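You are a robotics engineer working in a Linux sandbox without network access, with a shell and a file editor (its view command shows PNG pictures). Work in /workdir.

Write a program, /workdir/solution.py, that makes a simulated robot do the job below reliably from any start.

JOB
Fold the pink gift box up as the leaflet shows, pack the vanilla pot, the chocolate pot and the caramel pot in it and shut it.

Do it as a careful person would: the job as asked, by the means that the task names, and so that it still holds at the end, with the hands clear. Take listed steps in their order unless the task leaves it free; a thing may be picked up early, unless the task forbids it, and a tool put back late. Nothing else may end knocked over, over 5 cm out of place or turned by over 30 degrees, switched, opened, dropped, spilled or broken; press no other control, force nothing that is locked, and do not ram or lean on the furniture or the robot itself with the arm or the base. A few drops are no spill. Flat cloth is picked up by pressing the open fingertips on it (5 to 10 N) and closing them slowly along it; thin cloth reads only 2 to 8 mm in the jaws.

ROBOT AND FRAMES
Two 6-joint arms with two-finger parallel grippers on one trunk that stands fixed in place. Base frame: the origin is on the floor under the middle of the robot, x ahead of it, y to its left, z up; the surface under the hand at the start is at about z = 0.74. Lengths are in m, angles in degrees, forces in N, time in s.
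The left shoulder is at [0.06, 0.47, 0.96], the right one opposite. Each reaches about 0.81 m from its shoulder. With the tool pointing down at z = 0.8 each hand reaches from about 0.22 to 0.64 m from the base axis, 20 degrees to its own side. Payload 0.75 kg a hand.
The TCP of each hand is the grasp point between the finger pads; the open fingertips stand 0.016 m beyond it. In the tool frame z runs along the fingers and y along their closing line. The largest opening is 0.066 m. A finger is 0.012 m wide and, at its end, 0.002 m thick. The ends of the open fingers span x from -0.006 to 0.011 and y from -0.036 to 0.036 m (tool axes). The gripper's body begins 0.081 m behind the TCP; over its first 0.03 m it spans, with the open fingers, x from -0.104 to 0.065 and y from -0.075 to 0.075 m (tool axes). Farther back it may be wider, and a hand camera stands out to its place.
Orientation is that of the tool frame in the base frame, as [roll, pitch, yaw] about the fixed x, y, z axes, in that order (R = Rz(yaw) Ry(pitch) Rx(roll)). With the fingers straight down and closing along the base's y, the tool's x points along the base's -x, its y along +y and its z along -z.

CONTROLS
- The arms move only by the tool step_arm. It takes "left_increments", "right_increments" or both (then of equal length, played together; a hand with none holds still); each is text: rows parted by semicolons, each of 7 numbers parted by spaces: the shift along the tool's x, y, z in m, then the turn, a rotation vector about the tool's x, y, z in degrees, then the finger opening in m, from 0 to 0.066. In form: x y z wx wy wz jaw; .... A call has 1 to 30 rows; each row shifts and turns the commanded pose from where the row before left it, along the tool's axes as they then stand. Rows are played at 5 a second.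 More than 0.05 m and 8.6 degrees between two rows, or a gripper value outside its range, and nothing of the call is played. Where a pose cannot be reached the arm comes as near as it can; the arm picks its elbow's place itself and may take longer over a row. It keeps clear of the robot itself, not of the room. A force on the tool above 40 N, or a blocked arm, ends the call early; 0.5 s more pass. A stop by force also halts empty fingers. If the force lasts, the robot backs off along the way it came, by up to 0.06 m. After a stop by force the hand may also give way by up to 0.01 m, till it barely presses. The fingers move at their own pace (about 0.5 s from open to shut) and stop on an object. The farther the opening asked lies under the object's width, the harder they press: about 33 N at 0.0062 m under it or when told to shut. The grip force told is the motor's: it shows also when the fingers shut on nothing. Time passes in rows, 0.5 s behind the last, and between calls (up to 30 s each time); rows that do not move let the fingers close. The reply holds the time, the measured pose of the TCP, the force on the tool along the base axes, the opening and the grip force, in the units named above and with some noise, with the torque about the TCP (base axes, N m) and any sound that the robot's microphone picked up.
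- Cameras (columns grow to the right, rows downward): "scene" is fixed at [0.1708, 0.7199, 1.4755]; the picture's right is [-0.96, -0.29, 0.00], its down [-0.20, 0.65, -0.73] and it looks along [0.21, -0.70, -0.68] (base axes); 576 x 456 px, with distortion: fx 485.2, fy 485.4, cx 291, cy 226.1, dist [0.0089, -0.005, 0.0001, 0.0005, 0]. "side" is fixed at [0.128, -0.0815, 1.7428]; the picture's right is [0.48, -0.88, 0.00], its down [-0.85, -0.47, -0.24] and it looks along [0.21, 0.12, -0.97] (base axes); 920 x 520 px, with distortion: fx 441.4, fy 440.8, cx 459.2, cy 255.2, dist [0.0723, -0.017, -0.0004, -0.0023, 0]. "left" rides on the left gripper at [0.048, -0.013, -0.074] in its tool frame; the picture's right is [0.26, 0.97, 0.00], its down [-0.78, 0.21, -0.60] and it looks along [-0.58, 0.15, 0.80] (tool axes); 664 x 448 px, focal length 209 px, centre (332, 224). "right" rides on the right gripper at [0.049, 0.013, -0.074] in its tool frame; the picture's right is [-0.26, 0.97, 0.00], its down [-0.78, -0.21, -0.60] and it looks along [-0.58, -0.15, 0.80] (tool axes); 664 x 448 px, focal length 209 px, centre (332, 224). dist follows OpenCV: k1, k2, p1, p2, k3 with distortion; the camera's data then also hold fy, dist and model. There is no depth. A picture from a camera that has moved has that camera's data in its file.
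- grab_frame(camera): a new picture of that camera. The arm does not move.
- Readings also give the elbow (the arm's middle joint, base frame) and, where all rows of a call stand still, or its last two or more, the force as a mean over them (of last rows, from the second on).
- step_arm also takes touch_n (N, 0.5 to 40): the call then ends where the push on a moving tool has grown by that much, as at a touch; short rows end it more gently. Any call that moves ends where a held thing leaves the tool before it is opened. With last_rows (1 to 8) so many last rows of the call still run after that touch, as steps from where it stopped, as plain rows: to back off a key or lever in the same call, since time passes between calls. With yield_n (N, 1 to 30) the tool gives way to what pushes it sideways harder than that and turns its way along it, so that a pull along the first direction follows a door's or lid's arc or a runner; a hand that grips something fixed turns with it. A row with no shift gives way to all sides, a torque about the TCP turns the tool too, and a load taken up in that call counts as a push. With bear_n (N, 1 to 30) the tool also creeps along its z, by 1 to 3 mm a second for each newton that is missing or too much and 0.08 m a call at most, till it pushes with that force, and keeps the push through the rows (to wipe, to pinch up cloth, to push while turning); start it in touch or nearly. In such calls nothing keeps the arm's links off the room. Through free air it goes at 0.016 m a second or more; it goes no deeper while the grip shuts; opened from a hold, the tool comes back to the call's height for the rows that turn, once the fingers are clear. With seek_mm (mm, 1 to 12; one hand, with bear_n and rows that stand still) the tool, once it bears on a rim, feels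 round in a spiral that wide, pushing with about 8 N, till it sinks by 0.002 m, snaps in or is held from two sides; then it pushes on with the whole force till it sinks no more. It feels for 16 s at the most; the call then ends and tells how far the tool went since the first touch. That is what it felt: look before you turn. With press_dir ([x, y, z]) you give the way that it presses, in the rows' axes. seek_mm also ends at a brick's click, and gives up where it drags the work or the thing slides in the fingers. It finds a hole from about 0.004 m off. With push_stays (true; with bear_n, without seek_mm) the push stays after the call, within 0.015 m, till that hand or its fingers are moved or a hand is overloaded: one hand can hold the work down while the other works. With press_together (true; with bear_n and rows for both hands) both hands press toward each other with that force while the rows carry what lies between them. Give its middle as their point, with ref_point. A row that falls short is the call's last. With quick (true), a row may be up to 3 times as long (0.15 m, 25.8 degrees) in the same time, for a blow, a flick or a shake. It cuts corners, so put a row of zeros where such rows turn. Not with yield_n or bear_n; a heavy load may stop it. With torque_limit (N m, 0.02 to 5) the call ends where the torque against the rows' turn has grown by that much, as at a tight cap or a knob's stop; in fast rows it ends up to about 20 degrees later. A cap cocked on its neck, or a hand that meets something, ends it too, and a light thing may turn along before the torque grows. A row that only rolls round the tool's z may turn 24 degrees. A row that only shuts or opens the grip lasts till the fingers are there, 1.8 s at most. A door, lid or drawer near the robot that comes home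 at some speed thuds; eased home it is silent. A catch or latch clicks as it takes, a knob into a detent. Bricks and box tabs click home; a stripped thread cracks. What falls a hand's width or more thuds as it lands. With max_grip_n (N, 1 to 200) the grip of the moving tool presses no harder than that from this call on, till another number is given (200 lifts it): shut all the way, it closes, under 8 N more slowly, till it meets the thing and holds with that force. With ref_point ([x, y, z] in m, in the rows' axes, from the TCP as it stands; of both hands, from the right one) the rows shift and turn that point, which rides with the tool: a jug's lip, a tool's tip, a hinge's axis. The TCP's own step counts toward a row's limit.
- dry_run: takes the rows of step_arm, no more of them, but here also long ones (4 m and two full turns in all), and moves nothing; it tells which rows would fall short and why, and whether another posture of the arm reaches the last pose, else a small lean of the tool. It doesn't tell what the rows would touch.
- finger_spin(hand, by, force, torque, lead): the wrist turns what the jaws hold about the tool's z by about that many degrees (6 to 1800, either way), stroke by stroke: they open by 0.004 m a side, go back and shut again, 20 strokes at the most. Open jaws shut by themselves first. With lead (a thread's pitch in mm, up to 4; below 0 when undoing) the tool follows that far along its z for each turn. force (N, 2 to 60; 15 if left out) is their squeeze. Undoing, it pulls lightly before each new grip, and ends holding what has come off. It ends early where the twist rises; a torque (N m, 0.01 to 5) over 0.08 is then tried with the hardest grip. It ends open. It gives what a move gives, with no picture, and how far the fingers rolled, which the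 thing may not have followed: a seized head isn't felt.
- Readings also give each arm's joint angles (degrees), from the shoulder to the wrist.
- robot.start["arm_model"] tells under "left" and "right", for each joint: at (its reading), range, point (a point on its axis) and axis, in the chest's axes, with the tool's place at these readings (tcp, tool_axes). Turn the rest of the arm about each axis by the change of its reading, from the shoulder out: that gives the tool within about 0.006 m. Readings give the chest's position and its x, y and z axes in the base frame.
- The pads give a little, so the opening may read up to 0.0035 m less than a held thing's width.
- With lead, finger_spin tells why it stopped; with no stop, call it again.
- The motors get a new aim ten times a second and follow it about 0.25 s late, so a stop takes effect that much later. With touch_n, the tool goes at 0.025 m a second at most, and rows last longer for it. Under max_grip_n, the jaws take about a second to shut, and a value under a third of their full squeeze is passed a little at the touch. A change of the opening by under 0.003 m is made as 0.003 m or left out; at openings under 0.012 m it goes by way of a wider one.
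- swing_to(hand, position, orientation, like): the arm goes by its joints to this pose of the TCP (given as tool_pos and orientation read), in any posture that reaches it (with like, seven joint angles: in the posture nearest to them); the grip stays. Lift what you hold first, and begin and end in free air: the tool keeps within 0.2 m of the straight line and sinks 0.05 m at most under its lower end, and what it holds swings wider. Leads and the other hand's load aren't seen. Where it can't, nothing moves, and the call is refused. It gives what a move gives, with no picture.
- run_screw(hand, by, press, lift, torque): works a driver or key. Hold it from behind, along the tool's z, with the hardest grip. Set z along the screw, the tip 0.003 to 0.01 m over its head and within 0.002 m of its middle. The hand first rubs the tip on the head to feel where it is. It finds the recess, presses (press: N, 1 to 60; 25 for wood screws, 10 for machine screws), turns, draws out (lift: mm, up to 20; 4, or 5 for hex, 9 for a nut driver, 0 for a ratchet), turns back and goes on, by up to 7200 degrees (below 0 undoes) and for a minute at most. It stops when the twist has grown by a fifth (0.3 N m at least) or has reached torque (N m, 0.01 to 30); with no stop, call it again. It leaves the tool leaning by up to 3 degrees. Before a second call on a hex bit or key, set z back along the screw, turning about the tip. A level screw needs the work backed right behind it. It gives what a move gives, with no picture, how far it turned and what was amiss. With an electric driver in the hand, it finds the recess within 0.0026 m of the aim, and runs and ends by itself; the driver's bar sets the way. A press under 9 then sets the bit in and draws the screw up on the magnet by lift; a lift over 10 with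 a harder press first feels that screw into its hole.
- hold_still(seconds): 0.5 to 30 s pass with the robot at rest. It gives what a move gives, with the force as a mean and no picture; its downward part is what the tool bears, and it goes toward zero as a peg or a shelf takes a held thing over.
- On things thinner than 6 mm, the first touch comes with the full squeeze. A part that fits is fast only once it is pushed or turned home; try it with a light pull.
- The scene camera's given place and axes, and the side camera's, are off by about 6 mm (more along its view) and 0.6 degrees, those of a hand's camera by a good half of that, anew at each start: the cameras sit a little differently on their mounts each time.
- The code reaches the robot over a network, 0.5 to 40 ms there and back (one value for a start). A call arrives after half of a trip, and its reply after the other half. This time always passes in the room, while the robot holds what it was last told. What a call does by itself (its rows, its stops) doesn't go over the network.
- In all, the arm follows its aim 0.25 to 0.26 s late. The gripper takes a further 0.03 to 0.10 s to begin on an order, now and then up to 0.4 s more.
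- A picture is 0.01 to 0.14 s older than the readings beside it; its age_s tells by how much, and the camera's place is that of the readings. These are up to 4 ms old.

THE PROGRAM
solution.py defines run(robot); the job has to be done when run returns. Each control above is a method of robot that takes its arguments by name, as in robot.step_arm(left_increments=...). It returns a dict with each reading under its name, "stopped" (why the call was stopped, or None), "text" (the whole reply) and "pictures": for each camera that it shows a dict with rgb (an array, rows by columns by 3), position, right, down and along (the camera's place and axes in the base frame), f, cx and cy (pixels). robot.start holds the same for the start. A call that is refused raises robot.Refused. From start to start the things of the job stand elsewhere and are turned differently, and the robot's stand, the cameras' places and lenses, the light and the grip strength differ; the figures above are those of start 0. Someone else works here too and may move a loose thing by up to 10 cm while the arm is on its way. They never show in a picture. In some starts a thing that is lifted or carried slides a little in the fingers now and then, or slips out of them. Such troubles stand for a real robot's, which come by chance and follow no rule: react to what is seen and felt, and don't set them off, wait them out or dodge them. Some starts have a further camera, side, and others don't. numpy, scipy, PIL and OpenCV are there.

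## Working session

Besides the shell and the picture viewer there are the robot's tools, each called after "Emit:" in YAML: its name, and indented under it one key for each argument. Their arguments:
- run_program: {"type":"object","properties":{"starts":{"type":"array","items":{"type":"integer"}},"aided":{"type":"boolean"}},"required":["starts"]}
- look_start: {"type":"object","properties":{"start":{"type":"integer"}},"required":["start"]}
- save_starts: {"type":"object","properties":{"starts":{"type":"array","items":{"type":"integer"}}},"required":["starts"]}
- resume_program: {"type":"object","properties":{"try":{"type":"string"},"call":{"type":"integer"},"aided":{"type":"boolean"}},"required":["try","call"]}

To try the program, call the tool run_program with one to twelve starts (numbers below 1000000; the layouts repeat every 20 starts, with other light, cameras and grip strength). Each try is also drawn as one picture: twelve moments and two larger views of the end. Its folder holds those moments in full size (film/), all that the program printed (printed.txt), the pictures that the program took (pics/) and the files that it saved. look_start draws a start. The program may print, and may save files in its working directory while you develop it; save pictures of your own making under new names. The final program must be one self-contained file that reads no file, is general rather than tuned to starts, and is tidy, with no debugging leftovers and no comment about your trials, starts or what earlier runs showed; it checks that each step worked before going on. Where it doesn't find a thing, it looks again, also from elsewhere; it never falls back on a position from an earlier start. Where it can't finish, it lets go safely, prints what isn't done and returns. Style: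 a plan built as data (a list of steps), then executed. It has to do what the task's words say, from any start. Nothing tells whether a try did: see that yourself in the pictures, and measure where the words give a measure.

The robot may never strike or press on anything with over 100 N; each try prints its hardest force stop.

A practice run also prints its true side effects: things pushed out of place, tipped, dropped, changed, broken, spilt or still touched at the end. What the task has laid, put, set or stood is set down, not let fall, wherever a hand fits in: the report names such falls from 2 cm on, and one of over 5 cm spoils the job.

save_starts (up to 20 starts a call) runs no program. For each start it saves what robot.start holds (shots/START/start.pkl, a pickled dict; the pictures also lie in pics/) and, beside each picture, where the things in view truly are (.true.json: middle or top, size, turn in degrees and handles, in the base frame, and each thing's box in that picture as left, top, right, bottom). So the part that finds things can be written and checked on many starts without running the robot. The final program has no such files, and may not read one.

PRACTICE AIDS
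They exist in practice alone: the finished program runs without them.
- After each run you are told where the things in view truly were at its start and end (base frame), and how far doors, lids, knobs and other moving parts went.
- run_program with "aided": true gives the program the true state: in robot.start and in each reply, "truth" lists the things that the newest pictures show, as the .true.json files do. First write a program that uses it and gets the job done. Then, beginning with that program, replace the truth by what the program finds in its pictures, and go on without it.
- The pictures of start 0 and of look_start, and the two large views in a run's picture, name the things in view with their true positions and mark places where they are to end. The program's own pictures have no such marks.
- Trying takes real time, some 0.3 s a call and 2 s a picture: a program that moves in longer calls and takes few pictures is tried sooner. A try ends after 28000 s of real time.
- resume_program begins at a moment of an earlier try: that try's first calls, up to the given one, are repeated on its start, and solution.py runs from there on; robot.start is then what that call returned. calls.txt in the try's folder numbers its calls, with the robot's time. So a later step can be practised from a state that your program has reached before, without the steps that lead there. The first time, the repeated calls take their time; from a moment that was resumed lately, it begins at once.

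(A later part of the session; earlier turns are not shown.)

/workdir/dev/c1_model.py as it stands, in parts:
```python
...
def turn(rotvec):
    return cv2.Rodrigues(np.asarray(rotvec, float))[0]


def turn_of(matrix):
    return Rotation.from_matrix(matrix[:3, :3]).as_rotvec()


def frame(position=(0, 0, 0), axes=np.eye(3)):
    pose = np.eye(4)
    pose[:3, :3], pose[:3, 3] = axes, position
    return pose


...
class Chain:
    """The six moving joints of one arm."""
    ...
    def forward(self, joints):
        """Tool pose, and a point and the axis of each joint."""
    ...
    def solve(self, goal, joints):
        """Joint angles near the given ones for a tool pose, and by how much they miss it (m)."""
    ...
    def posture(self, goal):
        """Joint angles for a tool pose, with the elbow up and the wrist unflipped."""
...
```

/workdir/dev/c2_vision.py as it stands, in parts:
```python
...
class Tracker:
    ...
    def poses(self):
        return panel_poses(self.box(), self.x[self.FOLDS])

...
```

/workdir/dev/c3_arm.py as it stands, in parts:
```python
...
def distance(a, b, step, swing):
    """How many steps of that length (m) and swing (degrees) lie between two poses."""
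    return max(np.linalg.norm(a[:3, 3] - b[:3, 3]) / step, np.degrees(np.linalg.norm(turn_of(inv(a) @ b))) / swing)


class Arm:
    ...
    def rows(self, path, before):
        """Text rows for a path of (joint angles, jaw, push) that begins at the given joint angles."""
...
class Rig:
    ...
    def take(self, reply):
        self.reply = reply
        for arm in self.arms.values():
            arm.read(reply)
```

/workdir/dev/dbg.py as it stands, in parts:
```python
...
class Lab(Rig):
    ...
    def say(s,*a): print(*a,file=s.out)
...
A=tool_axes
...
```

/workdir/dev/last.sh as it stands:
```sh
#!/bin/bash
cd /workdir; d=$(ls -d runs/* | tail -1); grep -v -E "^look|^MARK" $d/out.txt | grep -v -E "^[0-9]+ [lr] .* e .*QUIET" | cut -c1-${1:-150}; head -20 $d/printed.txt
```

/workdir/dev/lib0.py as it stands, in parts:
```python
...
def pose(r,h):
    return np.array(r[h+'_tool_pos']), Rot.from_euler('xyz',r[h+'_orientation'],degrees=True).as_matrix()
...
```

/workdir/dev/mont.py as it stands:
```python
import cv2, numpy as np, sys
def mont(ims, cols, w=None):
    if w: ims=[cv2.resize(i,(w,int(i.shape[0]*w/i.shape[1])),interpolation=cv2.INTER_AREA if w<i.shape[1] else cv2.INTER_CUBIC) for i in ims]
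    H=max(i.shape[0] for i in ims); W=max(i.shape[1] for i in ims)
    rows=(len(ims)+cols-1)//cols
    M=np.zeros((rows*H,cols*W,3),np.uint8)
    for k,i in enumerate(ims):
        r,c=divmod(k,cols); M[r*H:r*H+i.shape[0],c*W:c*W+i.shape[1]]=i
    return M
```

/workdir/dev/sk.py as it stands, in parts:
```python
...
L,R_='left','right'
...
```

```bash
cd /workdir; cat dev/s2.py; sed -n 1,80p dev/sk.py; cat dev/off.py
```

```text
from dbg import *
from sk import L,R_,cos,sin,UP,drag,hold,jaws,tips
def ramp(a,b,rate): return np.linspace(a,b,int(abs(b-a)/rate)+2)[1:]
def pry(b,h,edge,out,yaw,roll,grip,press,look=True):
    """ends with the inner finger pressed, the jaws open and the hand upright"""
    out=np.array([*out,0.]); heel=np.array([*edge,0])+out*(2.5-66); C=lambda t:tips(b,h,edge,out,t)
    def S(W,a,lift=0,jaw=None,f=0):
        y=out*cos(a)+UP*sin(a); Q=turn(np.cross(out,UP)*np.radians(a))
        return (heel-2*out+y*(2+W/2)+lift*UP,Q@A(yaw),W if jaw is None else jaw,f)
    b.settle(h,S(66,-1.3,50),n=1,max_grip_n=grip)
    if look: b.look(h,loosen=(3,1.5))
    b.settle(h,S(66,-1.3,9),n=2)
    b.go(h,S(66,-1.3,1.5),S(66,-1.3,f=press),step=.004,quiet=True); C('press')
    jaws(b,h,52,n=4); C('pinch')
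    W=b.arms[h].width/MM; a=-1.3
    for angles in (np.r_[ramp(-1.3,1,.25),ramp(1,3,.5),ramp(3,14,1)],ramp(14,roll,1.5)):
        b.go(h,*[S(W,t,jaw=52,f=press) for t in angles],quiet=True); a=angles[-1]; C('roll %.0f'%a)
        ok=b.arms[h].width/MM>54.5
        if not ok: break
    if ok: b.go(h,*[S(W,a,jaw=52,f=press)]*15,quiet=True)
    b.go(h,S(W,a,jaw=66,f=press),S(66,a,f=press*.7),S(66,1,f=press*.7),quiet=True); C('back')
    return ok,S
def scoop(b,h,S,edge,hinge,out,yaw,over,grip=15,press=14):
    out=np.array([*out,0.]); C=lambda t:tips(b,h,edge,out,t)
    b.go(h,*[S(W,1,f=press) for W in ramp(66,16,4)],quiet=True,max_grip_n=grip); C('scoop')
    def P(t,jaw,r=7): return (np.array([*hinge,.75])+r*(out*cos(t)+UP*sin(t)),turn(np.cross(out,UP)*np.radians(t-90))@A(yaw),jaw)
    b.go(h,S(16,1,1.5),P(90,16),P(90,0),P(90,0),P(90,0),quiet=True,max_grip_n=25); C('clamp')
    b.go(h,*[P(t,0) for t in ramp(90,over,5)],quiet=True); C('over')
    b.take(b.robot.hold_still(seconds=8))
    b.go(h,*[P(t,0) for t in ramp(over,100,8)],P(100,30),P(92,40,15),P(90,50,80),quiet=True,max_grip_n=200); C('off')
def flat(b,h,edge,hinge,out,yaw,roll,grip,press,over):
    for k in range(3):
        ok,S=pry(b,h,edge,out,yaw,roll,grip,press)
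        if ok and over: return scoop(b,h,S,edge,hinge,out,yaw,over)
        b.go(h,S(66,1,1.5),S(66,1,10),S(66,0,60),quiet=True); b.say(b.robot.angles())
        if ok: return
X=np.array([1.,0,0])
def wall_axes(t,tilt,rise=0):
    e=np.array([0,cos(t),sin(t)]); n=np.cross(X,e)
    return aim(cos(rise)*(sin(tilt)*e-cos(tilt)*X)+sin(rise)*n,e),e,n
def under(t,u=-80,s=115,w=6,W=60):
    R,e,n=wall_axes(t,np.interp(t,[0,90],[0,35]),np.interp(t,[0,45,90],[36,18,12])); y=R[:,1]*np.sign(R[:,1]@n)
    return (np.array([u,51,w*cos(min(t,90))])+s*e+y*W/2,R,W)
def ear_grip(t,W=0,out=0,u=-134,s=26,tilt=45):
    R,e,n=wall_axes(t,tilt); return (np.array([u,51,.75])+s*e-out*R[:,2],R,W)
def lifted(spot,d): return (np.add(spot[0],d if not np.isscalar(d) else (0,0,d)),)+tuple(spot[1:])
def press_on(b,h,at,R,f=14):
    b.go(h,([*at,130],R,0),far=True,free=True,quiet=True)
    b.go(h,([*at,15],R,0),free=True,quiet=True)
    b.go(h,([*at,1.5],R,0),([*at,1,],R,0,f),step=.006)
def raise_back(b):
    b.go(L,lifted(under(0,-170),(0,0,90)),far=True,free=True,quiet=True)
    b.settle(L,lifted(under(0,-165),30),n=1); b.look(L,loosen=(2,1))
    Rh=A(180,22,-18); press_on(b,R_,(75,0),Rh)
    b.settle(L,under(0,-160))
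    b.go(L,under(0,-80),step=.008)
    for t0 in (0,30,60):
        b.go(L,*[under(t) for t in range(t0+5,t0+31,5)])
    b.take(b.robot.hold_still(seconds=8))
    b.go(L,*[under(t) for t in range(85,45,-5)],under(50,-190),lifted(under(50,-210),40))
    b.go(R_,([75,0,1.5],Rh,0),([75,-5,30],Rh,0),([100,-30,130],Rh,0),([280,-30,170],Rh,0))
def overfold_back(b,t0=55,top=132):
    b.go(L,ear_grip(t0,50,70),far=True,free=True,quiet=True); b.look(L,loosen=(2,1))
    b.settle(L,ear_grip(t0,50,30),n=1)
    b.settle(L,ear_grip(t0,50),n=1)
    b.go(L,*[ear_grip(t0,W) for W in (35,20,10,0,0,0)],max_grip_n=200)
    for a,c in ((t0,90),(90,115),(115,top)):
        b.go(L,*[ear_grip(t) for t in ramp(a,c,4)])
    b.take(b.robot.hold_still(seconds=8))
    b.go(L,*[ear_grip(t) for t in ramp(top,88,5)],ear_grip(88,30),ear_grip(85,40,70))
SIDE={L:-1,R_:1}
def ear_push(h,wall,t,phi,r=37,s=24,behind=0):
    k=SIDE[h]; m=1 if wall=='back' else -1
    e=np.array([0,m*cos(t),sin(t)]); n=np.array([0,-m*sin(t),cos(t)])
    p=np.array([k*103.5,m*51,.75])+s*e+r*(k*X*cos(phi)+n*sin(phi))-behind*n
    if wall=='back': R=A(-k*np.interp(phi,[0,150],[85,70]),k*np.interp(phi,[-20,30,90,150],[42,38,22,12]),np.interp(phi,[-20,0,60,150],[14,10,-15,-22]))
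    else: R=A(-k*60,k*np.interp(phi,[0,150],[20,14]),-6)
    return (p,R,0)
def tips2(h,inner,outer,v=-10,lv=-27,jaw=None):
    """inner, outer: (o,w) of the two fingertips"""
    k=SIDE[h]; a,c=np.array(inner,float),np.array(outer,float); d=c-a; W=np.linalg.norm(d); lean=np.degrees(np.arctan2(-d[1],d[0])); m=(a+c)/2
    return (np.array([k*m[0],v,m[1]]),turn((0,k*np.radians(lean),0))@A(0,0,lv),min(W,66) if jaw is None else jaw)
def end_pose(h,o,w,W,lean,v=-10,lv=-27,jaw=None):
    """o,w: inner fingertip"""
    return tips2(h,(o,w),(o+max(W,.01)*cos(lean),w-max(W,.01)*sin(lean)),v,lv,jaw)
def ear_push(h,wall,t,phi,r=38,s=24):
    k=SIDE[h]; m=1 if wall=='back' else -1
    e=np.array([0,m*cos(t),sin(t)]); n=np.array([0,-m*sin(t),cos(t)])
    r=np.interp(phi,[0,50],[r+3,r])
    p=np.array([k*103.5,m*51,.75])+s*e+r*(k*X*cos(phi)+n*sin(phi))
    W=np.interp(phi,[10,70,100,115],[60 if m>0 else 40,25,20,0])
    R=A(-k*np.interp(phi,[0,150],[88,70]),k*np.interp(phi,[20,150],[28,32]) if m>0 else k*np.interp(phi,[20,150],[24,20]),np.interp(phi,[0,60],[-4,-10]) if m>0 else -4)
    y=R[:,1]*np.sign(R[:,1]@n)
    return (p+y*W/2,R,W)
def holder(h): k=SIDE[h]; return (k*45,0),A(-k*70,k*(22 if h==R_ else 12),-10 if h==R_ else -4)
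END_PATH=[(200,6,0,28,-8),(170,7,0,28,-12),(161,14,0,29,-15),(152,26,0,30,-18),(140,38,0,30,-20),(124,49,4,30,-22),(110,61,20,31,-24),(95,67,34,32,-25),(78,68,38,32,-26),(72,55,38,15,-27),(73,40,36,2,-27),(82,24,27,0,-27),(90,16,18,0,-27)]
def end_spot(h,o,w,W,lean,lv,jaw=None): return end_pose(h,o,w,W,lean,np.interp(w,[16,60],[-6,-12]),lv,jaw)
def ear_push(h,wall,t,phi,r=38,s=24):
    k=SIDE[h]; m=1 if wall=='back' else -1
    e=np.array([0,m*cos(t),sin(t)]); n=np.array([0,-m*sin(t),cos(t)])
    r=np.interp(phi,[0,50],[r+3,r])
    p=np.array([k*103.5,m*51,.75])+s*e+r*(k*X*cos(phi)+n*sin(phi))
    W=np.interp(phi,[10,70,100,115],[60 if m>0 else 40,25,20,0])
    R=A(-k*np.interp(phi,[0,150],[88,75 if h==L else 62]),k*np.interp(phi,[20,150],[28,34]) if m>0 else k*np.interp(phi,[20,150],[24,20]),np.interp(phi,[0,60,130],[-4,-12,-25]) if m>0 else -4)
    y=R[:,1]*np.sign(R[:,1]@n)
    return (p+y*W/2,R,W)
END_PATH=[(200,6,0,28),(170,7,0,28),(161,14,0,29),(152,26,0,30),(140,38,0,30),(124,49,4,30),(110,61,20,31),(95,67,34,32),(78,68,38,32),(72,55,38,15),(73,40,36,2),(82,24,27,0),(90,16,18,0)]
def end_spot(h,o,w,W,lean,jaw=None):
    k=SIDE[h]; tw=np.interp(lean,[0,30],[0,np.interp(o,[100,170],[48,70])]) if h==L else 0; lv=np.interp(lean,[0,30],[-9,-2]) if h==L else np.interp(o,[75,150],[-22,-4]) if lean>5 else -22
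    p=np.array([k*(o+W/2*cos(lean)),-12,w-W/2*sin(lean)])
    return (p,turn((0,k*np.radians(lean),0))@A(180+tw,0,lv),W/cos(tw) if jaw is None else jaw)
def fold_ear(b,h,wall,look=True):
    t=b.robot.th[wall]['now']; S=lambda phi:ear_push(h,wall,t,phi); k=SIDE[h]; p,R,W=S(-14)
    b.go(h,(p-60*R[:,2],R,W),far=True,free=True,quiet=True)
    if look: b.look(h,loosen=(2,1))
    b.settle(h,(p-30*R[:,2],R,W),n=0); b.settle(h,S(-14),n=1)
    b.go(h,*[S(a) for a in ramp(-14,80,8)]); b.go(h,*[S(a) for a in ramp(80,152,8)])
    b.take(b.robot.hold_still(seconds=6))
    p,R,W=S(95); b.go(h,*[S(a)[:2] for a in ramp(152,95,10)],(p-45*R[:,2],R),(p-70*R[:,2]+(k*50,-20,10),R))
def close_end(b,h):
    p,R,W=end_spot(h,228,6,0,28)
    b.go(h,(p+(0,0,110),R,0),far=True,free=True,quiet=True); b.look(h,loosen=(2,1))
    b.settle(h,(p+(0,0,15),R,0),n=0); b.settle(h,(p,R,0),n=1)
    for P in END_PATH: b.go(h,end_spot(h,*P),step=.006,swing=4)
    b.mark()
    b.go(h,end_spot(h,95,14,13,0),end_spot(h,100,14,6,0,0),end_spot(h,100,14,6,0,0),end_spot(h,100,14,6,0,0))
    b.go(h,end_spot(h,100,14,6,0,24),end_spot(h,100,110,6,0,24))
def ear_push(h,wall,t,phi,r=39):
    k=SIDE[h]; m=1 if wall=='back' else -1
    e=np.array([0,m*cos(t),sin(t)]); n=np.array([0,-m*sin(t),cos(t)])
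    r=np.interp(phi,[0,50],[r+2,r]); s=np.interp(phi,[0,90],[22,13])
    p=np.array([k*103.5,m*51,.75])+s*e+r*(k*X*cos(phi)+n*sin(phi))
    W=np.interp(phi,[10,70,100,115],[60 if m>0 else 40,25,20,0])
    R=A(-k*np.interp(phi,[0,150],[88,75 if h==L else 62]),k*np.interp(phi,[20,150],[28,34] if m>0 else [24,30]),np.interp(phi,[0,60,130],[-4,-12,-25] if m>0 else [-6,-2,8]))
    y=R[:,1]*np.sign(R[:,1]@n)
    return (p+y*W/2,R,W)
def fold_ear(b,h,wall,look=True,top=144):
    t=b.robot.th[wall]['now']; S=lambda phi:ear_push(h,wall,t,phi); k=SIDE[h]; p,R,W=S(-14)
    b.go(h,(p-60*R[:,2],R,W),far=True,free=True,quiet=True)
    if look: b.look(h,loosen=(2,1))
    b.settle(h,(p-30*R[:,2],R,W),n=0); b.settle(h,S(-14),n=1)
    for a,c in ((-14,60),(60,115),(115,top)): b.go(h,*[S(x) for x in ramp(a,c,8)],free=True)
    b.take(b.robot.hold_still(seconds=8))
    p,R,W=S(90); b.go(h,*[S(a)[:2] for a in ramp(top,90,10)],(p-55*R[:,2],R),(p-80*R[:,2]+(k*50,-20,10),R),free=True)
END_PATH=[(217,8,0,24),(208,24,0,24),(196,38,0,25),(178,52,0,26),(155,60,0,28),(132,66,0,30),(110,72,20,32),(92,72,34,33),(78,68,38,33),(72,55,38,15),(73,40,36,2),(82,24,27,0),(90,16,18,0)]
def close_end(b,h):
    p,R,W=end_spot(h,228,6,0,24)
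    b.go(h,(p+(0,0,110),R,0),far=True,free=True,quiet=True); b.look(h,loosen=(2,1))
    b.settle(h,(p+(0,0,15),R,0),n=0); b.settle(h,(p,R,0),n=1)
    for i,P in enumerate(END_PATH):
        if not b.go(h,end_spot(h,*P),step=.006,swing=4,free=True): return
        if i==8: b.mark()
    b.mark()
    b.go(h,end_spot(h,95,14,13,0),end_spot(h,100,14,6,0,0),end_spot(h,100,14,6,0,0),end_spot(h,100,14,6,0,0))
    b.go(h,end_spot(h,100,14,6,0,24),end_spot(h,100,110,6,0,24))
from dbg import *
L,R_='left','right'
cos=lambda a:np.cos(np.radians(a)); sin=lambda a:np.sin(np.radians(a))
UP=np.array([0,0,1.])
def drag(b,x=.343,y=.155,yaw=-90,f=7):
    P={L:([-185,15,0],A(0,0,5)),R_:([185,15,0],A(0,15,10))}
    up=lambda h,w,j=0,f=0:(np.add(P[h][0],(0,0,w)),P[h][1],j,f)
    b.both({h:[up(h,100,66)] for h in P},free=True,quiet=True)
    b.look(L,R_)
    b.both({h:[up(h,15)] for h in P},free=True,quiet=True)
    b.both({h:[up(h,12)] for h in P},free=True,quiet=True)
    b.both({h:[up(h,1.5),up(h,1.5,0,f)] for h in P},step=.006)
    tr=b.tracker; D=tr.desk(); G=frame((x,y,D[2,3]),turn((0,0,np.radians(yaw))))
    loc={h:inv(D)@b.tip(h) for h in P}
    n=int(distance(D,G,.005,1.5))+1
    def push(h): return unit((G@loc[h]-D@loc[h])[:3,3])*.7*f-UP*f
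    b.both({h:[Spot(between(D,G,k/n)@loc[h],0,push(h)) for k in range(0,n+1)]+[Spot(G@loc[h],0,-UP*f)] for h in P})
    a,c=b.tip(L)[:3,3],b.tip(R_)[:3,3]; d=c-a; m=(a+c)/2; yaw=np.arctan2(d[1],d[0]); m=m-turn((0,0,yaw))@(0,.015,0)
    tr.reset([0,1,5],[.003,.003,.03],[m[0],m[1],yaw]); b.say('guess',m*1000,np.degrees(yaw))
    b.both({h:[up(h,1.5),up(h,15),up(h,100,66)] for h in P},quiet=True)
    b.look(L,R_)
def hold(b,h,at,R,f=15):
    b.go(h,([*at,70],R,0),([*at,15],R,0),free=True,quiet=True)
    b.go(h,([*at,1.5],R,0),([*at,1.5],R,0,f),step=.006)
def finger(at,out,yaw,o,z,lean=5,W=66,f=0,lean2=0):
    """the outer finger's inner tip corner at o out from `at`, z up"""
    out=np.array([*out,0.]); y=out*cos(lean)-UP*sin(lean)
    return (np.array([*at,0.])+o*out+z*UP-y*W/2,A(yaw,lean*out[0]+lean2*abs(out[1]),lean*out[1]+lean2*abs(out[0])),W,f)
def pry(b,h,at,out,yaw,ell,th,N=3,lean=4,lean2=0,W=66,gap=4):
    o3=np.array([*out,0.]); S=lambda o,z,f=0:finger(at,out,yaw,o,z,lean,W,f,lean2)
    b.settle(h,S(ell+gap,50)); b.look(h,loosen=(2,1))
    b.settle(h,S(ell+gap,8))
    b.go(h,S(ell+gap,.2),S(ell+gap,.2,3),step=.004)
    b.go(h,S(ell,.2,-UP*2-o3*(N+2)),S(ell,.2,-UP*1-o3*(N+1)),step=.002)
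    for t0 in range(0,th,15):
        b.go(h,*[S(ell*cos(t),.2+ell*sin(t),-N*(o3*cos(t)+UP*sin(t))+1*(UP*cos(t)-o3*sin(t))) for t in range(t0+3,t0+16,3)])
    return S
def stay(b,h,F,jaw=None,n=1,**kw):
    """command = measured + mid band + give(F)"""
    a=b.arms[h]; lo,hi=a.dead_band(a.joints); q=a.joints+(lo+hi)/2+a.give(a.joints,b.F(F))
    pose=a.chain.forward(q)[0]; st=inv(a.command)@pose; a.command=pose; a.aim=a.joints; a.push=np.zeros(3)
    if jaw is not None: a.jaw=jaw*MM
    rows=[" ".join("%.6f"%x for x in (*st[:3,3],*np.degrees(turn_of(st)),a.jaw))]+["0 0 0 0 0 0 %.4f"%a.jaw]*(n-1)
    b.take(b.robot.step_arm(**{h+'_increments':'; '.join(rows)},**kw))
def corner(b,h,at,out,txt=''):
    out=np.array([*out,0.]); T=inv(b.tracker.desk())@b.tip(h); y=T[:3,1]*np.sign(T[:3,1]@out); a=b.arms[h]
    p=(T[:3,3]+y*a.width/2)/MM-[*at,0]
    b.say(b.robot.n,txt,'o %.1f z %.1f lean %.1f'%(p@out,p[2],-np.degrees(y[2])),'F %.0f,%.0f,%.0f'%tuple(b.tracker.desk()[:3,:3].T@a.force),'j%.1f/%.0f'%(a.width/MM,a.grip),'|',b.robot.angles())
    return p@out,p[2]
def pry2(b,h,at,out,yaw,ell,th,grip=2,lean=3.5,lean2=0,W=66,gap=3.5):
    o3=np.array([*out,0.]); S=lambda o,z,f=0:finger(at,out,yaw,o,z,lean,W,f,lean2); C=lambda t:corner(b,h,at,out,t)
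    b.settle(h,S(ell+gap,50)); b.look(h,loosen=(2,1))
    b.settle(h,S(ell+gap,8))
    b.go(h,S(ell+gap,0),S(ell+gap,0,8),step=.004,quiet=True); C('press')
    for f in (0,-2,-4): stay(b,h,f); C('rest %d'%f)
    stay(b,h,0,jaw=20,n=4,max_grip_n=grip); o,z=C('close')
    stay(b,h,0,n=2); C('wait')
    T=b.tip(h); D=b.tracker.desk()
    for t0 in range(0,th,15):
        b.go(h,*[Spot(frame(D[:3,:3]@(o3*(cos(t)-1)+UP*sin(t))*ell*MM)@T,None,b.F(-2*o3)) for t in range(t0+3,t0+16,3)],quiet=True); C('arc')
    T=b.tip(h); b.go(h,Spot(T,.066),Spot(frame(D[:3,:3]@(o3*5+UP*10)*MM)@T),Spot(frame(D[:3,:3]@(o3*10+UP*70)*MM)@T),quiet=True); C('off')
def jaws(b,h,jaw,n=1,**kw):
    a=b.arms[h]; a.jaw=jaw*MM
    b.take(b.robot.step_arm(**{h+'_increments':'; '.join(["0 0 0 0 0 0 %.4f"%a.jaw]*n)},**kw))
def pry3(b,h,at,out,yaw,ell,th,P=6,grip=200,lean=2.5,lean2=0,W=66,gap=3.5,ws=(58,52,46)):
    o3=np.array([*out,0.]); S=lambda o,z,f=0:finger(at,out,yaw,o,z,lean,W,f,lean2); C=lambda t:corner(b,h,at,out,t)
    b.settle(h,S(ell+gap,50)); b.look(h,loosen=(2,1))
    b.settle(h,S(ell+gap,8))
    b.go(h,S(ell+gap,0),S(ell+gap,0,8),step=.004,quiet=True); o,z=C('press')
    b.go(h,S(ell+gap,z,P),quiet=True); C('P')
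    for w in ws: jaws(b,h,w,max_grip_n=grip); C('close')
    a=b.arms[h]; T=b.tip(h); D=b.tracker.desk()
    k=(b.tracker.tool(h,a.aim)@TIP)[:3,3]-T[:3,3]; k[2]=0; T=frame(k)@T
    for t0 in range(0,th,15):
        b.go(h,*[Spot(frame(D[:3,:3]@(o3*(cos(t)-1)+UP*sin(t))*ell*MM)@T,None,b.F(-.1*o3)) for t in range(t0+3,t0+16,3)],quiet=True); C('arc')
    T=b.tip(h); b.go(h,Spot(T,.066),Spot(frame(D[:3,:3]@(o3*5+UP*10)*MM)@T),Spot(frame(D[:3,:3]@(o3*10+UP*70)*MM)@T),quiet=True); C('off')
def pry4(b,h,at,out,yaw,ell,th,P=6,grip=6,lean=5,lean2=0,W=66,gap=3.5,Wc=26):
    o3=np.array([*out,0.]); S=lambda o,z,f=0:finger(at,out,yaw,o,z,lean,W,f,lean2); C=lambda t:corner(b,h,at,out,t)
    b.settle(h,S(ell+gap,50)); b.look(h,loosen=(2,1))
    b.settle(h,S(ell+gap,8))
from dbg import *
from sk import L,R_,cos,sin,UP
class Off(Lab):
    def __init__(s,run,call,pose=None):
        st,th=pickle.loads(pickle.load(open(glob.glob(f'/workdir/runs/{run}*/states.pkl')[0],'rb'))[call]); s.__dict__.update(st)
        if pose: s.tracker.x[[0,1,5]]=pose[0],pose[1],np.radians(pose[2])
        s.q={h:np.radians([50,10,84,0,86,50]) for h in HANDS}
    def chk(s,h,p,R,jaw,angles,lim=4,skip=('f-','f+')):
        T=frame(np.array(p)*MM,R); q,miss=s.chains[h].posture(s.tracker.desk()@T@inv(TIP))
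        B=s.tracker.desk()@T@inv(TIP); xm=min(apply(B,pts)[:,0].min() for pts in parts(jaw*MM).values())
        return 'miss %.0f q %s xmin %.0f '%(miss/MM,','.join('%.0f'%a for a in np.degrees(q)),xm/MM)+' '.join(clearance(T,jaw*MM,angles,lim,skip))
def hands_gap(Ta,ja,Tb,jb):
    """rough least distance (mm) between the two hands"""
    best=(1e9,)
    for na,pa in parts(ja*MM).items():
        for nb,pb in parts(jb*MM).items():
            a,b=apply(Ta@inv(TIP),pa),apply(Tb@inv(TIP),pb); d=(a[:,None]-b[None]).reshape(-1,3)
            g=ConvexHull(d).equations[:,3].max()/MM
            best=min(best,(round(g),na,nb))
    return best

def margin(tip,jaw,angles,skip=()):
    P=panel_poses(np.eye(4),np.radians([angles.get(p.name,0) for p in PANELS[1:]])); T=tip@inv(TIP); best=(99,)
    for n,pts in parts(jaw*MM).items():
        E=HULL(n,jaw,pts)
        if n[0]!='f': best=min(best,(apply(T,pts)[:,2].min()/MM,n,'table'))
        for p,g,pose in zip(PANELS,GRID,P):
            if n[0]=='f' and p.name in skip: continue
            best=min(best,((apply(inv(T)@pose,g)@E[:,:3].T+E[:,3]).max(1).min()/MM-.75,n,p.name))
    return best
_h={}
def HULL(n,jaw,pts):
    if (n,jaw) not in _h: _h[n,jaw]=np.unique(ConvexHull(pts).equations.round(6),axis=0)
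    return _h[n,jaw]
def reach(b,h,T):
    """IK miss, wrist distance, joint angles"""
    q,miss=b.chains[h].posture(b.tracker.desk()@T@inv(TIP)); return miss/MM,np.degrees(q)
```

```bash
cd /workdir; cat dev/show.py; cat solution.py; ls runs/034_start6 runs/034_start6/pics | head -60; cat runs/035_start6/out.txt | cut -c1-170 | tail -40
```

```text
import sys,glob,cv2,numpy as np,os
sys.path.insert(0,'/workdir/dev')
from mont import mont
# usage: show.py [run|last] cols width idx...
a=sys.argv[1:]; run=sorted(glob.glob('/workdir/runs/*'))[-1] if a[0]=='last' else '/workdir/runs/'+a[0]
fs=sorted(f for f in glob.glob(run+'/pics/*.png') if not os.path.basename(f).startswith('000'))
if len(a)>3:
    if a[3].isalpha(): fs=[f for f in fs if a[3] in f]; a=a[:3]+a[4:]
if len(a)>3: fs=[fs[int(i)] for i in a[3:]]
ims=[]
for f in fs:
    i=cv2.imread(f)
    if 'left' in f or 'right' in f: i=cv2.rotate(i,cv2.ROTATE_180)
    i=np.clip((i/255.)**.8*255,0,255).astype(np.uint8)
    cv2.putText(i,os.path.basename(f)[:-4],(5,20),0,.6,(0,255,0),2); ims.append(i)
cv2.imwrite('/workdir/dev/t.png',mont(ims,int(a[1]),int(a[2]))); print(run,len(fs))
import sys; sys.path.insert(0,'/workdir/dev')
from s2 import *
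def run(robot):
    b=Lab(robot,('033',164))
    b.go(L,([-230,-10,150],A(80,-25,0),60),far=True,free=True,quiet=True); b.look(L,loosen=(2,1))
    press_on(b,R_,(65,0),A(-70,22,-10))
    fold_ear(b,L,'back'); fold_ear(b,L,'front'); b.mark()
    close_end(b,L); b.mark()
    b.look(L,'scene')
runs/034_start6:
calls.txt
film
film.png
out.txt
ov_166_left.png
ov_172_left.png
ov_181_left.png
ov_190_left.png
ov_210_left.png
ov_210_scene.png
pics
printed.txt
solution.py
states.pkl

runs/034_start6/pics:
204_left.json
204_left.png
211_left.json
211_left.png
221_left.json
221_left.png
231_left.json
231_left.png
251_left.json
251_left.png
252_scene.json
252_scene.png
look 172 left 148/154 box 362.1,171.9,739.9 -95.1 -169.9,31.3,71.3 | 361,171,741 -96 t0 B=73 F=73 lbe=1 li=24 lo=1 lw=20
176 l -124,8,22 e 3.0,7.7,3.5 F -1,7,-4 j31.3/0 | 361,171,741 -96 t0 B=79 lbe=67 li=24 lo=1 lw=20
177 l -87,21,23 e 5.9,7.4,4.0 F -2,-4,3 j0.0/19 | 361,171,741 -96 t0 B=68 F=73 lbe=130 lo=1 lw=20
178 l -72,33,20 e 5.5,7.1,5.5 F -1,-5,4 j0.0/20 | 361,171,741 -96 t0 B=66 F=73 lbe=154 lo=1 lw=20
180 l -195,-36,95 e 2.6,4.4,0.9 F -1,6,-4 j0.0/20 | 361,171,741 -96 t0 B=66 F=73 li=24 lo=1 ri=25
look 182 left 116/143 box 360.3,172.8,740.0 -95.4 -163.4,-48.6,74.7 | 361,171,741 -96 t0 B=66 F=73 li=24 lo=1 ri=25
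STOP stopped in row 2 (left hand): the force on the tool passed its limit at 43 N (the readings are from after the 
186 l -122,-10,27 e 1.2,-4.5,1.1 F -1,-5,3 j29.2/1 | 374,167,741 -104 t0 B=66 F=78 lbe=92 lfe=2 li=24
187 l -87,-21,23 e -5.0,3.5,1.1 F -2,4,5 j1.0/28 | 377,162,741 -106 t0 B=66 F=89 lbe=92 lfe=1 li=24
188 l -72,-33,20 e -6.2,9.8,4.5 F -7,4,19 j1.0/28 | 365,149,741 -108 t0 B=66 F=90 lbe=92 lfe=1 li=24
190 l -188,-24,106 e 3.6,-8.4,-2.6 F -1,5,-4 j1.0/28 | 364,261,782 -105 t37 F=52 lfe=1 li=24 rfe=1 ri=20 ro=1 rt=-2
MARK 190 
look 193 left 2/195 box 341.1,280.9,740.0 -137.9 -100.6,-65.2,117.9 | 341,281,830 -138 t33 F=-80 lfe=40 li=47 lo=16 lt=9 rbe=5 ri=26 ro=12 rt=1 rw=-2
MISS 0.03122375273744543
MISS 0.03312893069216905
MISS 0.0331289306887034
MISS 0.03239093665432253
197 l -217,-12,8 e 2.0,4.1,2.4 F -10,8,3 j5.4/28 | 386,353,770 -170 t32 B=32 F=-127 lbe=92 lfe=33 li=37 lo=26 lt=2 rbe=4 rw=1 T=1
MISS 0.029707560633123794
198 l -208,-12,24 e 7.6,6.1,-2.8 F -6,6,-5 j2.4/28 | 362,374,775 176 t34 B=34 F=-130 lbe=92 lfe=29 li=32 lo=27 lt=1 lw=19 rw=3 T=1
MISS 0.018944846500007075
199 l -196,-12,38 e 1.1,4.2,-1.3 F -6,6,-4 j1.4/28 | 356,380,785 176 t40 B=38 F=-139 lbe=92 lfe=24 li=32 lo=32 lt=1 lw=19 rw=3 T=1
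MISS 0.007475437620598057
200 l -178,-12,52 e 0.8,2.8,1.8 F -9,8,-4 j1.0/28 | 340,378,798 172 t39 B=34 F=-140 lbe=92 lfe=27 li=32 lo=30 lt=1 lw=19 rw=1 T=1
MISS 0.003995686153815225
201 l -155,-12,60 e -6.0,2.5,6.0 F -12,9,-1 j1.0/28 | 329,364,816 174 t38 B=26 F=-139 lbe=92 lfe=25 li=32 lo=32 lt=1 lw=19 rw=1 T=1
MISS 0.011841038704319979
202 l -132,-12,66 e -24.0,1.9,9.5 F -20,13,1 j1.4/28 | 324,363,817 173 t38 B=26 F=-140 lbe=92 lfe=28 li=32 lo=27 lt=1 lw=19 L=2 rw=1 T=1
MISS 0.03694920275944542
203 l -118,-12,67 e -9.5,-5.3,-3.9 F -8,2,4 j32.6/1 | 325,356,799 173 t52 B=48 F=-124 lbe=92 lfe=18 li=31 lo=75 lt=1 lw=19 L=5 rw=1 T=1
MISS 0.04887743610351902
204 l -106,-12,63 e -15.0,-2.4,2.1 F -16,6,-1 j50.7/0 | 325,350,802 172 t60 B=54 F=-122 lbe=92 lfe=18 li=31 lo=73 lt=1 lw=19 L=8 rw=1 T=2
MISS 0.0489052394362802
205 l -94,-12,58 e -23.2,-0.3,3.9 F -24,11,2 j57.5/2 | 325,346,801 172 t65 B=59 F=-111 lbe=92 lfe=26 li=31 lo=74 lt=1 lw=19 L=8 rw=1 T=3
MARK 205 
STOP stopped in row 12 (left hand): the force on the tool passed its limit at 40 N (the readings are from after the
MISS 0.11164438761609573
206 l -90,-12,50 e -43.7,7.8,18.6 F 1,-2,1 j42.2/3 | 325,346,805 171 t66 B=58 F=-109 lbe=92 lfe=39 li=30 lo=69 lw=19 L=7 rw=2 T=2
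MARK 206 
look 208 left 1/197 scene 79/452 box 324.6,345.4,740.0 170.9 -107.4,-46.0,68.7 | 325,346,805 171 t66 B=58 F=-109 lbe=92 lfe=39 li=30 lo=69 lw=19 L=7 rw=2 T=2
```

View /workdir/start0/pics/000_scene.png

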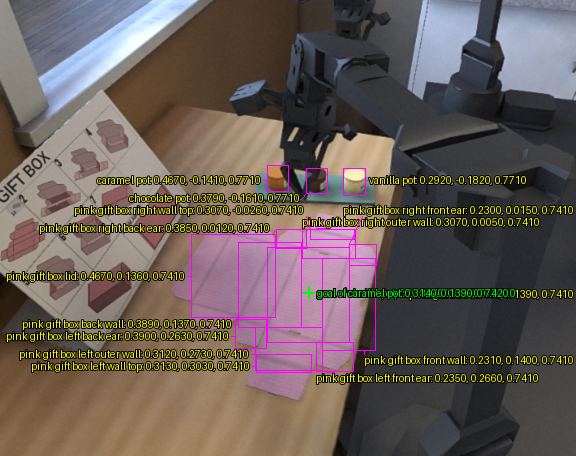

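```bash
cd /workdir; ls runs/*/joints.txt; python -c "
import numpy as np
np.set_printoptions(suppress=True,linewidth=220,precision=2)
d=np.loadtxt('runs/035_start6/joints.txt')
for r in d[:22]: print(int(r[0]),np.degrees(r[1:7]).round(0),'lead',np.degrees(r[7:13]),'dir',r[13:19].round(1),'err',np.degrees(r[19:25]))
"; head -30 runs/035_start6/calls.txt | cut -c1-200; tail -5 runs/035_start6/calls.txt | cut -c1-300
```

```text
runs/035_start6/joints.txt
0 [ -6.   1. 125.  31.  60.  56.] lead [ 0.48 -0.62 -0.49 -1.5   0.24  1.23] dir [1. 0. 1. 0. 0. 1.] err [ 0.56  0.13 -0.95 -0.64 -0.1   0.29]
1 [ 62.  47.  53.   2.  56. 142.] lead [ 0.16  0.05 -0.09  0.35 -0.09  0.13] dir [1. 1. 0. 1. 1. 1.] err [-0.01 -0.15  0.41 -0.32 -0.08 -0.18]
1 [ 62.  56.  59.   2.  42. 142.] lead [ 0.08  0.39  0.35 -0.06 -0.35  0.08] dir [0.9 1.  1.  0.  0.  1. ] err [-0.05  0.31 -0.13 -0.26  0.17 -0.1 ]
0 [  4.  17. 122.  45.  43.  55.] lead [ 0.3   0.23 -0.92 -1.6   0.22  1.95] dir [1. 1. 0. 1. 0. 1.] err [-0.01 -0.07  0.06 -1.02 -0.06  0.87]
0 [  6.  22. 122.  50.  39.  51.] lead [ 0.51  0.3  -1.06 -2.22  0.2   2.51] dir [1. 1. 0. 1. 0. 0.] err [ 0.2   0.07 -0.03 -1.56 -0.04  1.87]
0 [  8.  27. 121.  54.  35.  48.] lead [ 0.37  0.12 -0.89 -2.6   0.12  2.64] dir [1. 1. 0. 1. 0. 0.] err [ 0.06 -0.1   0.23 -1.94 -0.11  2.  ]
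0 [  9.  27. 121.  54.  35.  49.] lead [ 0.06 -0.65 -0.42 -2.27  0.36  2.02] dir [1.  0.4 1.  0.  0.  1. ] err [-0.24 -0.15  0.26 -1.21  0.12  0.94]
0 [ 12.  22. 133.  80.  27.  19.] lead [ 0.1  -1.05  0.03 -2.92  0.06  2.4 ] dir [1. 0. 1. 1. 0. 0.] err [-0.04 -0.13  0.67 -2.26 -0.26  1.76]
0 [ 19.  24. 136. 117.  26. -18.] lead [-0.17 -0.21 -0.43 -2.97 -0.32  2.52] dir [1. 1. 0. 1. 1. 0.] err [-0.31 -0.42  0.82 -2.31 -1.16  1.88]
0 [ 21.  26. 134. 126.  28. -28.] lead [-0.05  0.   -0.59 -2.9  -0.56  2.39] dir [1. 1. 0. 0. 1. 0.] err [-0.19 -0.19  0.67 -1.84 -1.4   1.76]
0 [ -5.   2. 145.  68.  36.  16.] lead [-0.35 -1.13 -0.19 -3.49  0.7   2.92] dir [0. 0. 1. 0. 1. 1.] err [-0.09 -0.58  0.19 -2.43 -0.14  1.84]
0 [  8.   3. 142.  48.  33.  53.] lead [-0.04  0.09 -1.26 -3.61  1.23  3.37] dir [1. 1. 0. 0. 0. 1.] err [-0.18 -0.2  -0.28 -2.55  0.91  2.29]
0 [ 10.   9. 142.  56.  28.  46.] lead [-0.06 -0.12 -0.87 -3.56  0.68  3.38] dir [1. 1. 0. 1. 0. 0.] err [-0.19 -0.39  0.26 -2.9   0.36  2.74]
0 [ 13.  15. 141.  62.  25.  40.] lead [-0.06  0.45 -0.24 -0.48 -0.55  1.22] dir [1.  1.  1.  0.7 0.  1. ] err [-0.19  0.19  0.49  0.31 -0.88  0.14]
0 [ 14.  20. 130.  50.  33.  51.] lead [-0.36  0.65 -1.06  0.52 -0.14 -0.08] dir [1. 1. 0. 0. 1. 1.] err [-0.37  0.31 -0.05  1.47 -0.81 -1.16]
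0 [ 17.  24. 124.  49.  39.  53.] lead [ 0.44  0.85 -0.19  0.59  0.32 -0.37] dir [1. 1. 1. 1. 1. 0.] err [ 0.7   0.31  0.03  0.6   0.22 -0.65]
0 [ 19.  25. 124.  52.  40.  50.] lead [ 1.65  1.26  0.31  0.67 -0.57 -0.55] dir [1. 1. 1. 1. 0. 0.] err [ 1.42  0.52  0.55  0.26 -0.17 -0.38]
0 [  1.   7. 129.  36.  53.  53.] lead [-0.31 -0.4  -0.62 -0.28  0.04  0.07] dir [0. 0. 1. 0. 1. 0.] err [-0.37  0.13 -1.14 -0.34 -0.18  0.5 ]
0 [  -3.    3.  128.   35.   50. -145.] lead [-0.45 -0.43 -0.64 -1.47 -0.51 -7.03] dir [0. 0. 0. 0. 0. 0.] err [-0.25 -0.08  0.2  -1.29  0.05 -6.95]
0 [  -3.   44.   82.   21.   70. -171.] lead [-0.82  0.63 -1.72 -1.27  0.41 -3.75] dir [1. 1. 0. 0. 1. 0.] err [-1.73 -0.39 -0.88 -1.1   0.31 -3.66]
0 [  -4.   46.   82.   22.   70. -171.] lead [-1.54  0.8  -1.08 -1.47 -1.26 -3.69] dir [0. 1. 0. 0. 0. 0.] err [-1.33 -0.21 -0.21 -1.3  -0.7  -3.61]
0 [  -4.   46.   81.   22.   70. -172.] lead [-1.49 -0.72 -0.95 -1.54 -1.11 -3.4 ] dir [0.  0.3 0.  0.  0.  0. ] err [-1.29 -0.24 -0.08 -1.36 -0.54 -3.32]
1 4.3 s step_arm
2 4.3 s grab_frame
3 4.3 s grab_frame
4 6.2 s step_arm
5 7.0 s step_arm
6 8.5 s step_arm
7 12.2 s step_arm
8 14.2 s step_arm
9 14.2 s grab_frame
10 14.3 s grab_frame
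11 17.0 s step_arm
12 21.0 s step_arm
13 21.7 s step_arm
14 21.7 s grab_frame
15 23.0 s step_arm
16 23.7 s step_arm
17 24.4 s step_arm
18 26.2 s step_arm
19 32.3 s step_arm
20 38.4 s step_arm
21 42.0 s step_arm
22 42.8 s step_arm
23 45.4 s step_arm
24 46.1 s step_arm
25 46.9 s step_arm
26 46.9 s grab_frame
27 48.1 s step_arm
28 48.8 s step_arm
29 50.5 s step_arm
30 56.7 s step_arm
204 470.4 s step_arm
205 472.6 s step_arm
206 476.8 s step_arm
207 476.8 s grab_frame
208 476.9 s grab_frame
```

```bash
cd /workdir; cat > solution.py <<'E'
import sys; sys.path.insert(0,'/workdir/dev')
from s2 import *
def run(robot):
    b=Lab(robot); rng=np.random.default_rng(1); log=[]
    r=robot.dry_run(left_increments="0 0 0.01 0 0 0 0.066"); b.say(r['text'][:600], list(r))
    r=robot.dry_run(left_increments="0.5 0 -0.5 0 0 0 0.066"); b.say(r['text'][:600])
    for h in HANDS:
        a=b.arms[h]; k=1 if h==L else -1
        def goto(q):
            q0=a.chain.solve(a.command,a.joints)[0]; poses=[a.chain.forward(x)[0] for x in np.linspace(q0,q,9)]
            n=int(8*max(distance(x,y,.035,7) for x,y in zip(poses,poses[1:])))+2; rows=[]
            for x in np.linspace(q0,q,n+1)[1:]:
                P=a.chain.forward(x)[0]; st=inv(a.command)@P; a.command=P
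                rows.append(" ".join("%.7f"%v for v in (*st[:3,3],*np.degrees(turn_of(st)),.066)))
            for i in range(0,len(rows),30):
                b.take(b.robot.step_arm(**{h+'_increments':'; '.join(rows[i:i+30])}))
                if b.reply['stopped']: b.say('STOP',b.reply['stopped']); return False
            log.append((h,q,np.sign(q-q0),a.joints.copy(),np.radians(b.reply[h+'_joint angles'])[Chain.JOINTS],a.pose.copy(),a.command.copy(),a.force.copy()))
            return True
        i=0
        while i<22:
            p=np.array([rng.uniform(.27,.45),k*rng.uniform(.1 if h==L else -.0,.42),rng.uniform(.82,.9)])
            if h==R_ and p[1]>-.05: p[1]=-.05
            Rm=turn((0,0,-np.pi/2))@A(rng.uniform(-90,90),-k*rng.uniform(-10,35),rng.uniform(-15,25))
            q,miss=a.chain.posture(frame(p,Rm))
            if miss>1e-4 or abs(q[4])<.3 or np.abs(q[[3,5]]).max()>2.6: continue
            i+=1; d=np.radians(2)*rng.choice([-1,1],6)
            if not (goto(q+d) and goto(q) and goto(q-d) and goto(q)): break
        q=a.chain.posture(frame((.3,k*.45,1.0),turn((0,0,-np.pi/2))@A(0)))[0]; goto(q)
    pickle.dump((log,b.chains,{k:v for k,v in robot.start.items() if k not in('pictures',)}),open('id.pkl','wb'))
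E
```

```text
(no output)
```

Emit:
run_program:
  starts: [6]
  aided: true

```text
start 6: the program ran to its end; ended at 275 s after 180 calls; force stops 0; side effects: none; picture: runs/036_start6/film.png
truly, at the start (base frame, m): pink gift box middle [0.35, 0.163, 0.741], turned -108.0 degrees; vanilla pot middle [0.341, -0.184, 0.771], turned -87.0 degrees; pink gift box inside top [0.354, 0.161, 0.742], turned -108.0 degrees; chocolate pot middle [0.428, -0.161, 0.771], turned -75.0 degrees; caramel pot middle [0.515, -0.138, 0.771], turned -63.0 degrees; pink gift box front wall middle [0.275, 0.187, 0.741], turned to 0.0 degrees (shut 90.0, open 0.0); pink gift box back wall middle [0.425, 0.138, 0.741], turned to -0.0 degrees (shut 90.0, open 0.0); pink gift box right outer wall middle [0.308, 0.035, 0.741], turned to -0.0 degrees (shut 90.0, open 0.0); pink gift box right front ear middle [0.237, 0.068, 0.741], turned to -0.0 degrees (shut 90.0, open 0.0); pink gift box right back ear middle [0.384, 0.019, 0.741], turned to 0.0 degrees (shut 90.0, open 0.0); pink gift box right wall top middle [0.299, 0.007, 0.741], turned to -0.0 degrees (shut 90.0, open 0.0); pot board middle [0.428, -0.161, 0.745], turned -75.0 degrees; pink gift box right inner wall middle [0.289, -0.022, 0.741], turned to -0.0 degrees (shut 90.0, open 0.0); pink gift box lid middle [0.499, 0.113, 0.741], turned to -0.0 degrees (shut 90.0, open 0.0); pink gift box left outer wall middle [0.392, 0.29, 0.741], turned to -0.0 degrees (shut 90.0, open 0.0); pink gift box right lid wing middle [0.463, 0.001, 0.741], turned to 0.0 degrees (shut 90.0, open 0.0)
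truly, at the end (base frame, m): pink gift box middle [0.35, 0.163, 0.741], turned -108.0 degrees; vanilla pot middle [0.341, -0.184, 0.771], turned -87.0 degrees; pink gift box inside top [0.354, 0.161, 0.742], turned -108.0 degrees; chocolate pot middle [0.458, -0.161, 0.771], turned -80.0 degrees; caramel pot middle [0.515, -0.138, 0.771], turned -63.0 degrees; pink gift box left front ear middle [0.316, 0.306, 0.741], turned to -0.0 degrees (shut 90.0, open 0.0); pink gift box left inner wall middle [0.411, 0.347, 0.741], turned to -0.0 degrees (shut 90.0, open 0.0); pink gift box left wall top middle [0.402, 0.319, 0.741], turned to -0.0 degrees (shut 90.0, open 0.0); pink gift box left outer wall middle [0.392, 0.29, 0.741], turned to -0.0 degrees (shut 90.0, open 0.0); pink gift box left back ear middle [0.463, 0.257, 0.741], turned to 0.0 degrees (shut 90.0, open 0.0); pink gift box front wall middle [0.275, 0.187, 0.741], turned to 0.0 degrees (shut 90.0, open 0.0); pot board middle [0.428, -0.161, 0.745], turned -75.0 degrees; pink gift box left lid wing middle [0.537, 0.225, 0.741], turned to 0.0 degrees (shut 90.0, open 0.0); pink gift box back wall middle [0.425, 0.138, 0.741], turned to -0.0 degrees (shut 90.0, open 0.0)
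truly, parts that move: pink gift box front wall turns from 90 (shut) to 0 (open) degrees: 0 at the start, 0 to 0 on the way, 0 at the end; pink gift box back wall turns from 90 (shut) to 0 (open) degrees: -0 at the start, -0 to -0 on the way, -0 at the end; pink gift box right outer wall turns from 90 (shut) to 0 (open) degrees: -0 at the start, -0 to -0 on the way, -0 at the end; pink gift box right front ear turns from 90 (shut) to 0 (open) degrees: -0 at the start, -0 to -0 on the way, -0 at the end; pink gift box right back ear turns from 90 (shut) to 0 (open) degrees: 0 at the start, 0 to 0 on the way, 0 at the end; pink gift box right wall top turns from 90 (shut) to 0 (open) degrees: -0 at the start, -0 to -0 on the way, -0 at the end; pink gift box right inner wall turns from 90 (shut) to 0 (open) degrees: -0 at the start, -0 to -0 on the way, -0 at the end; pink gift box lid turns from 90 (shut) to 0 (open) degrees: -0 at the start, -0 to -0 on the way, -0 at the end
```

```bash
cd /workdir; dev/last.sh 700
```

```text
every row is in reach ['stopped', 'text', 'every row is in reach', 'truth', 'pictures']
left hand would fall short: row 1 (row 1: joint 5 at its end (1 is at the shoulder); short by 0.449 m and 0.0 degrees; no clear posture reaches the last pose from here)
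```

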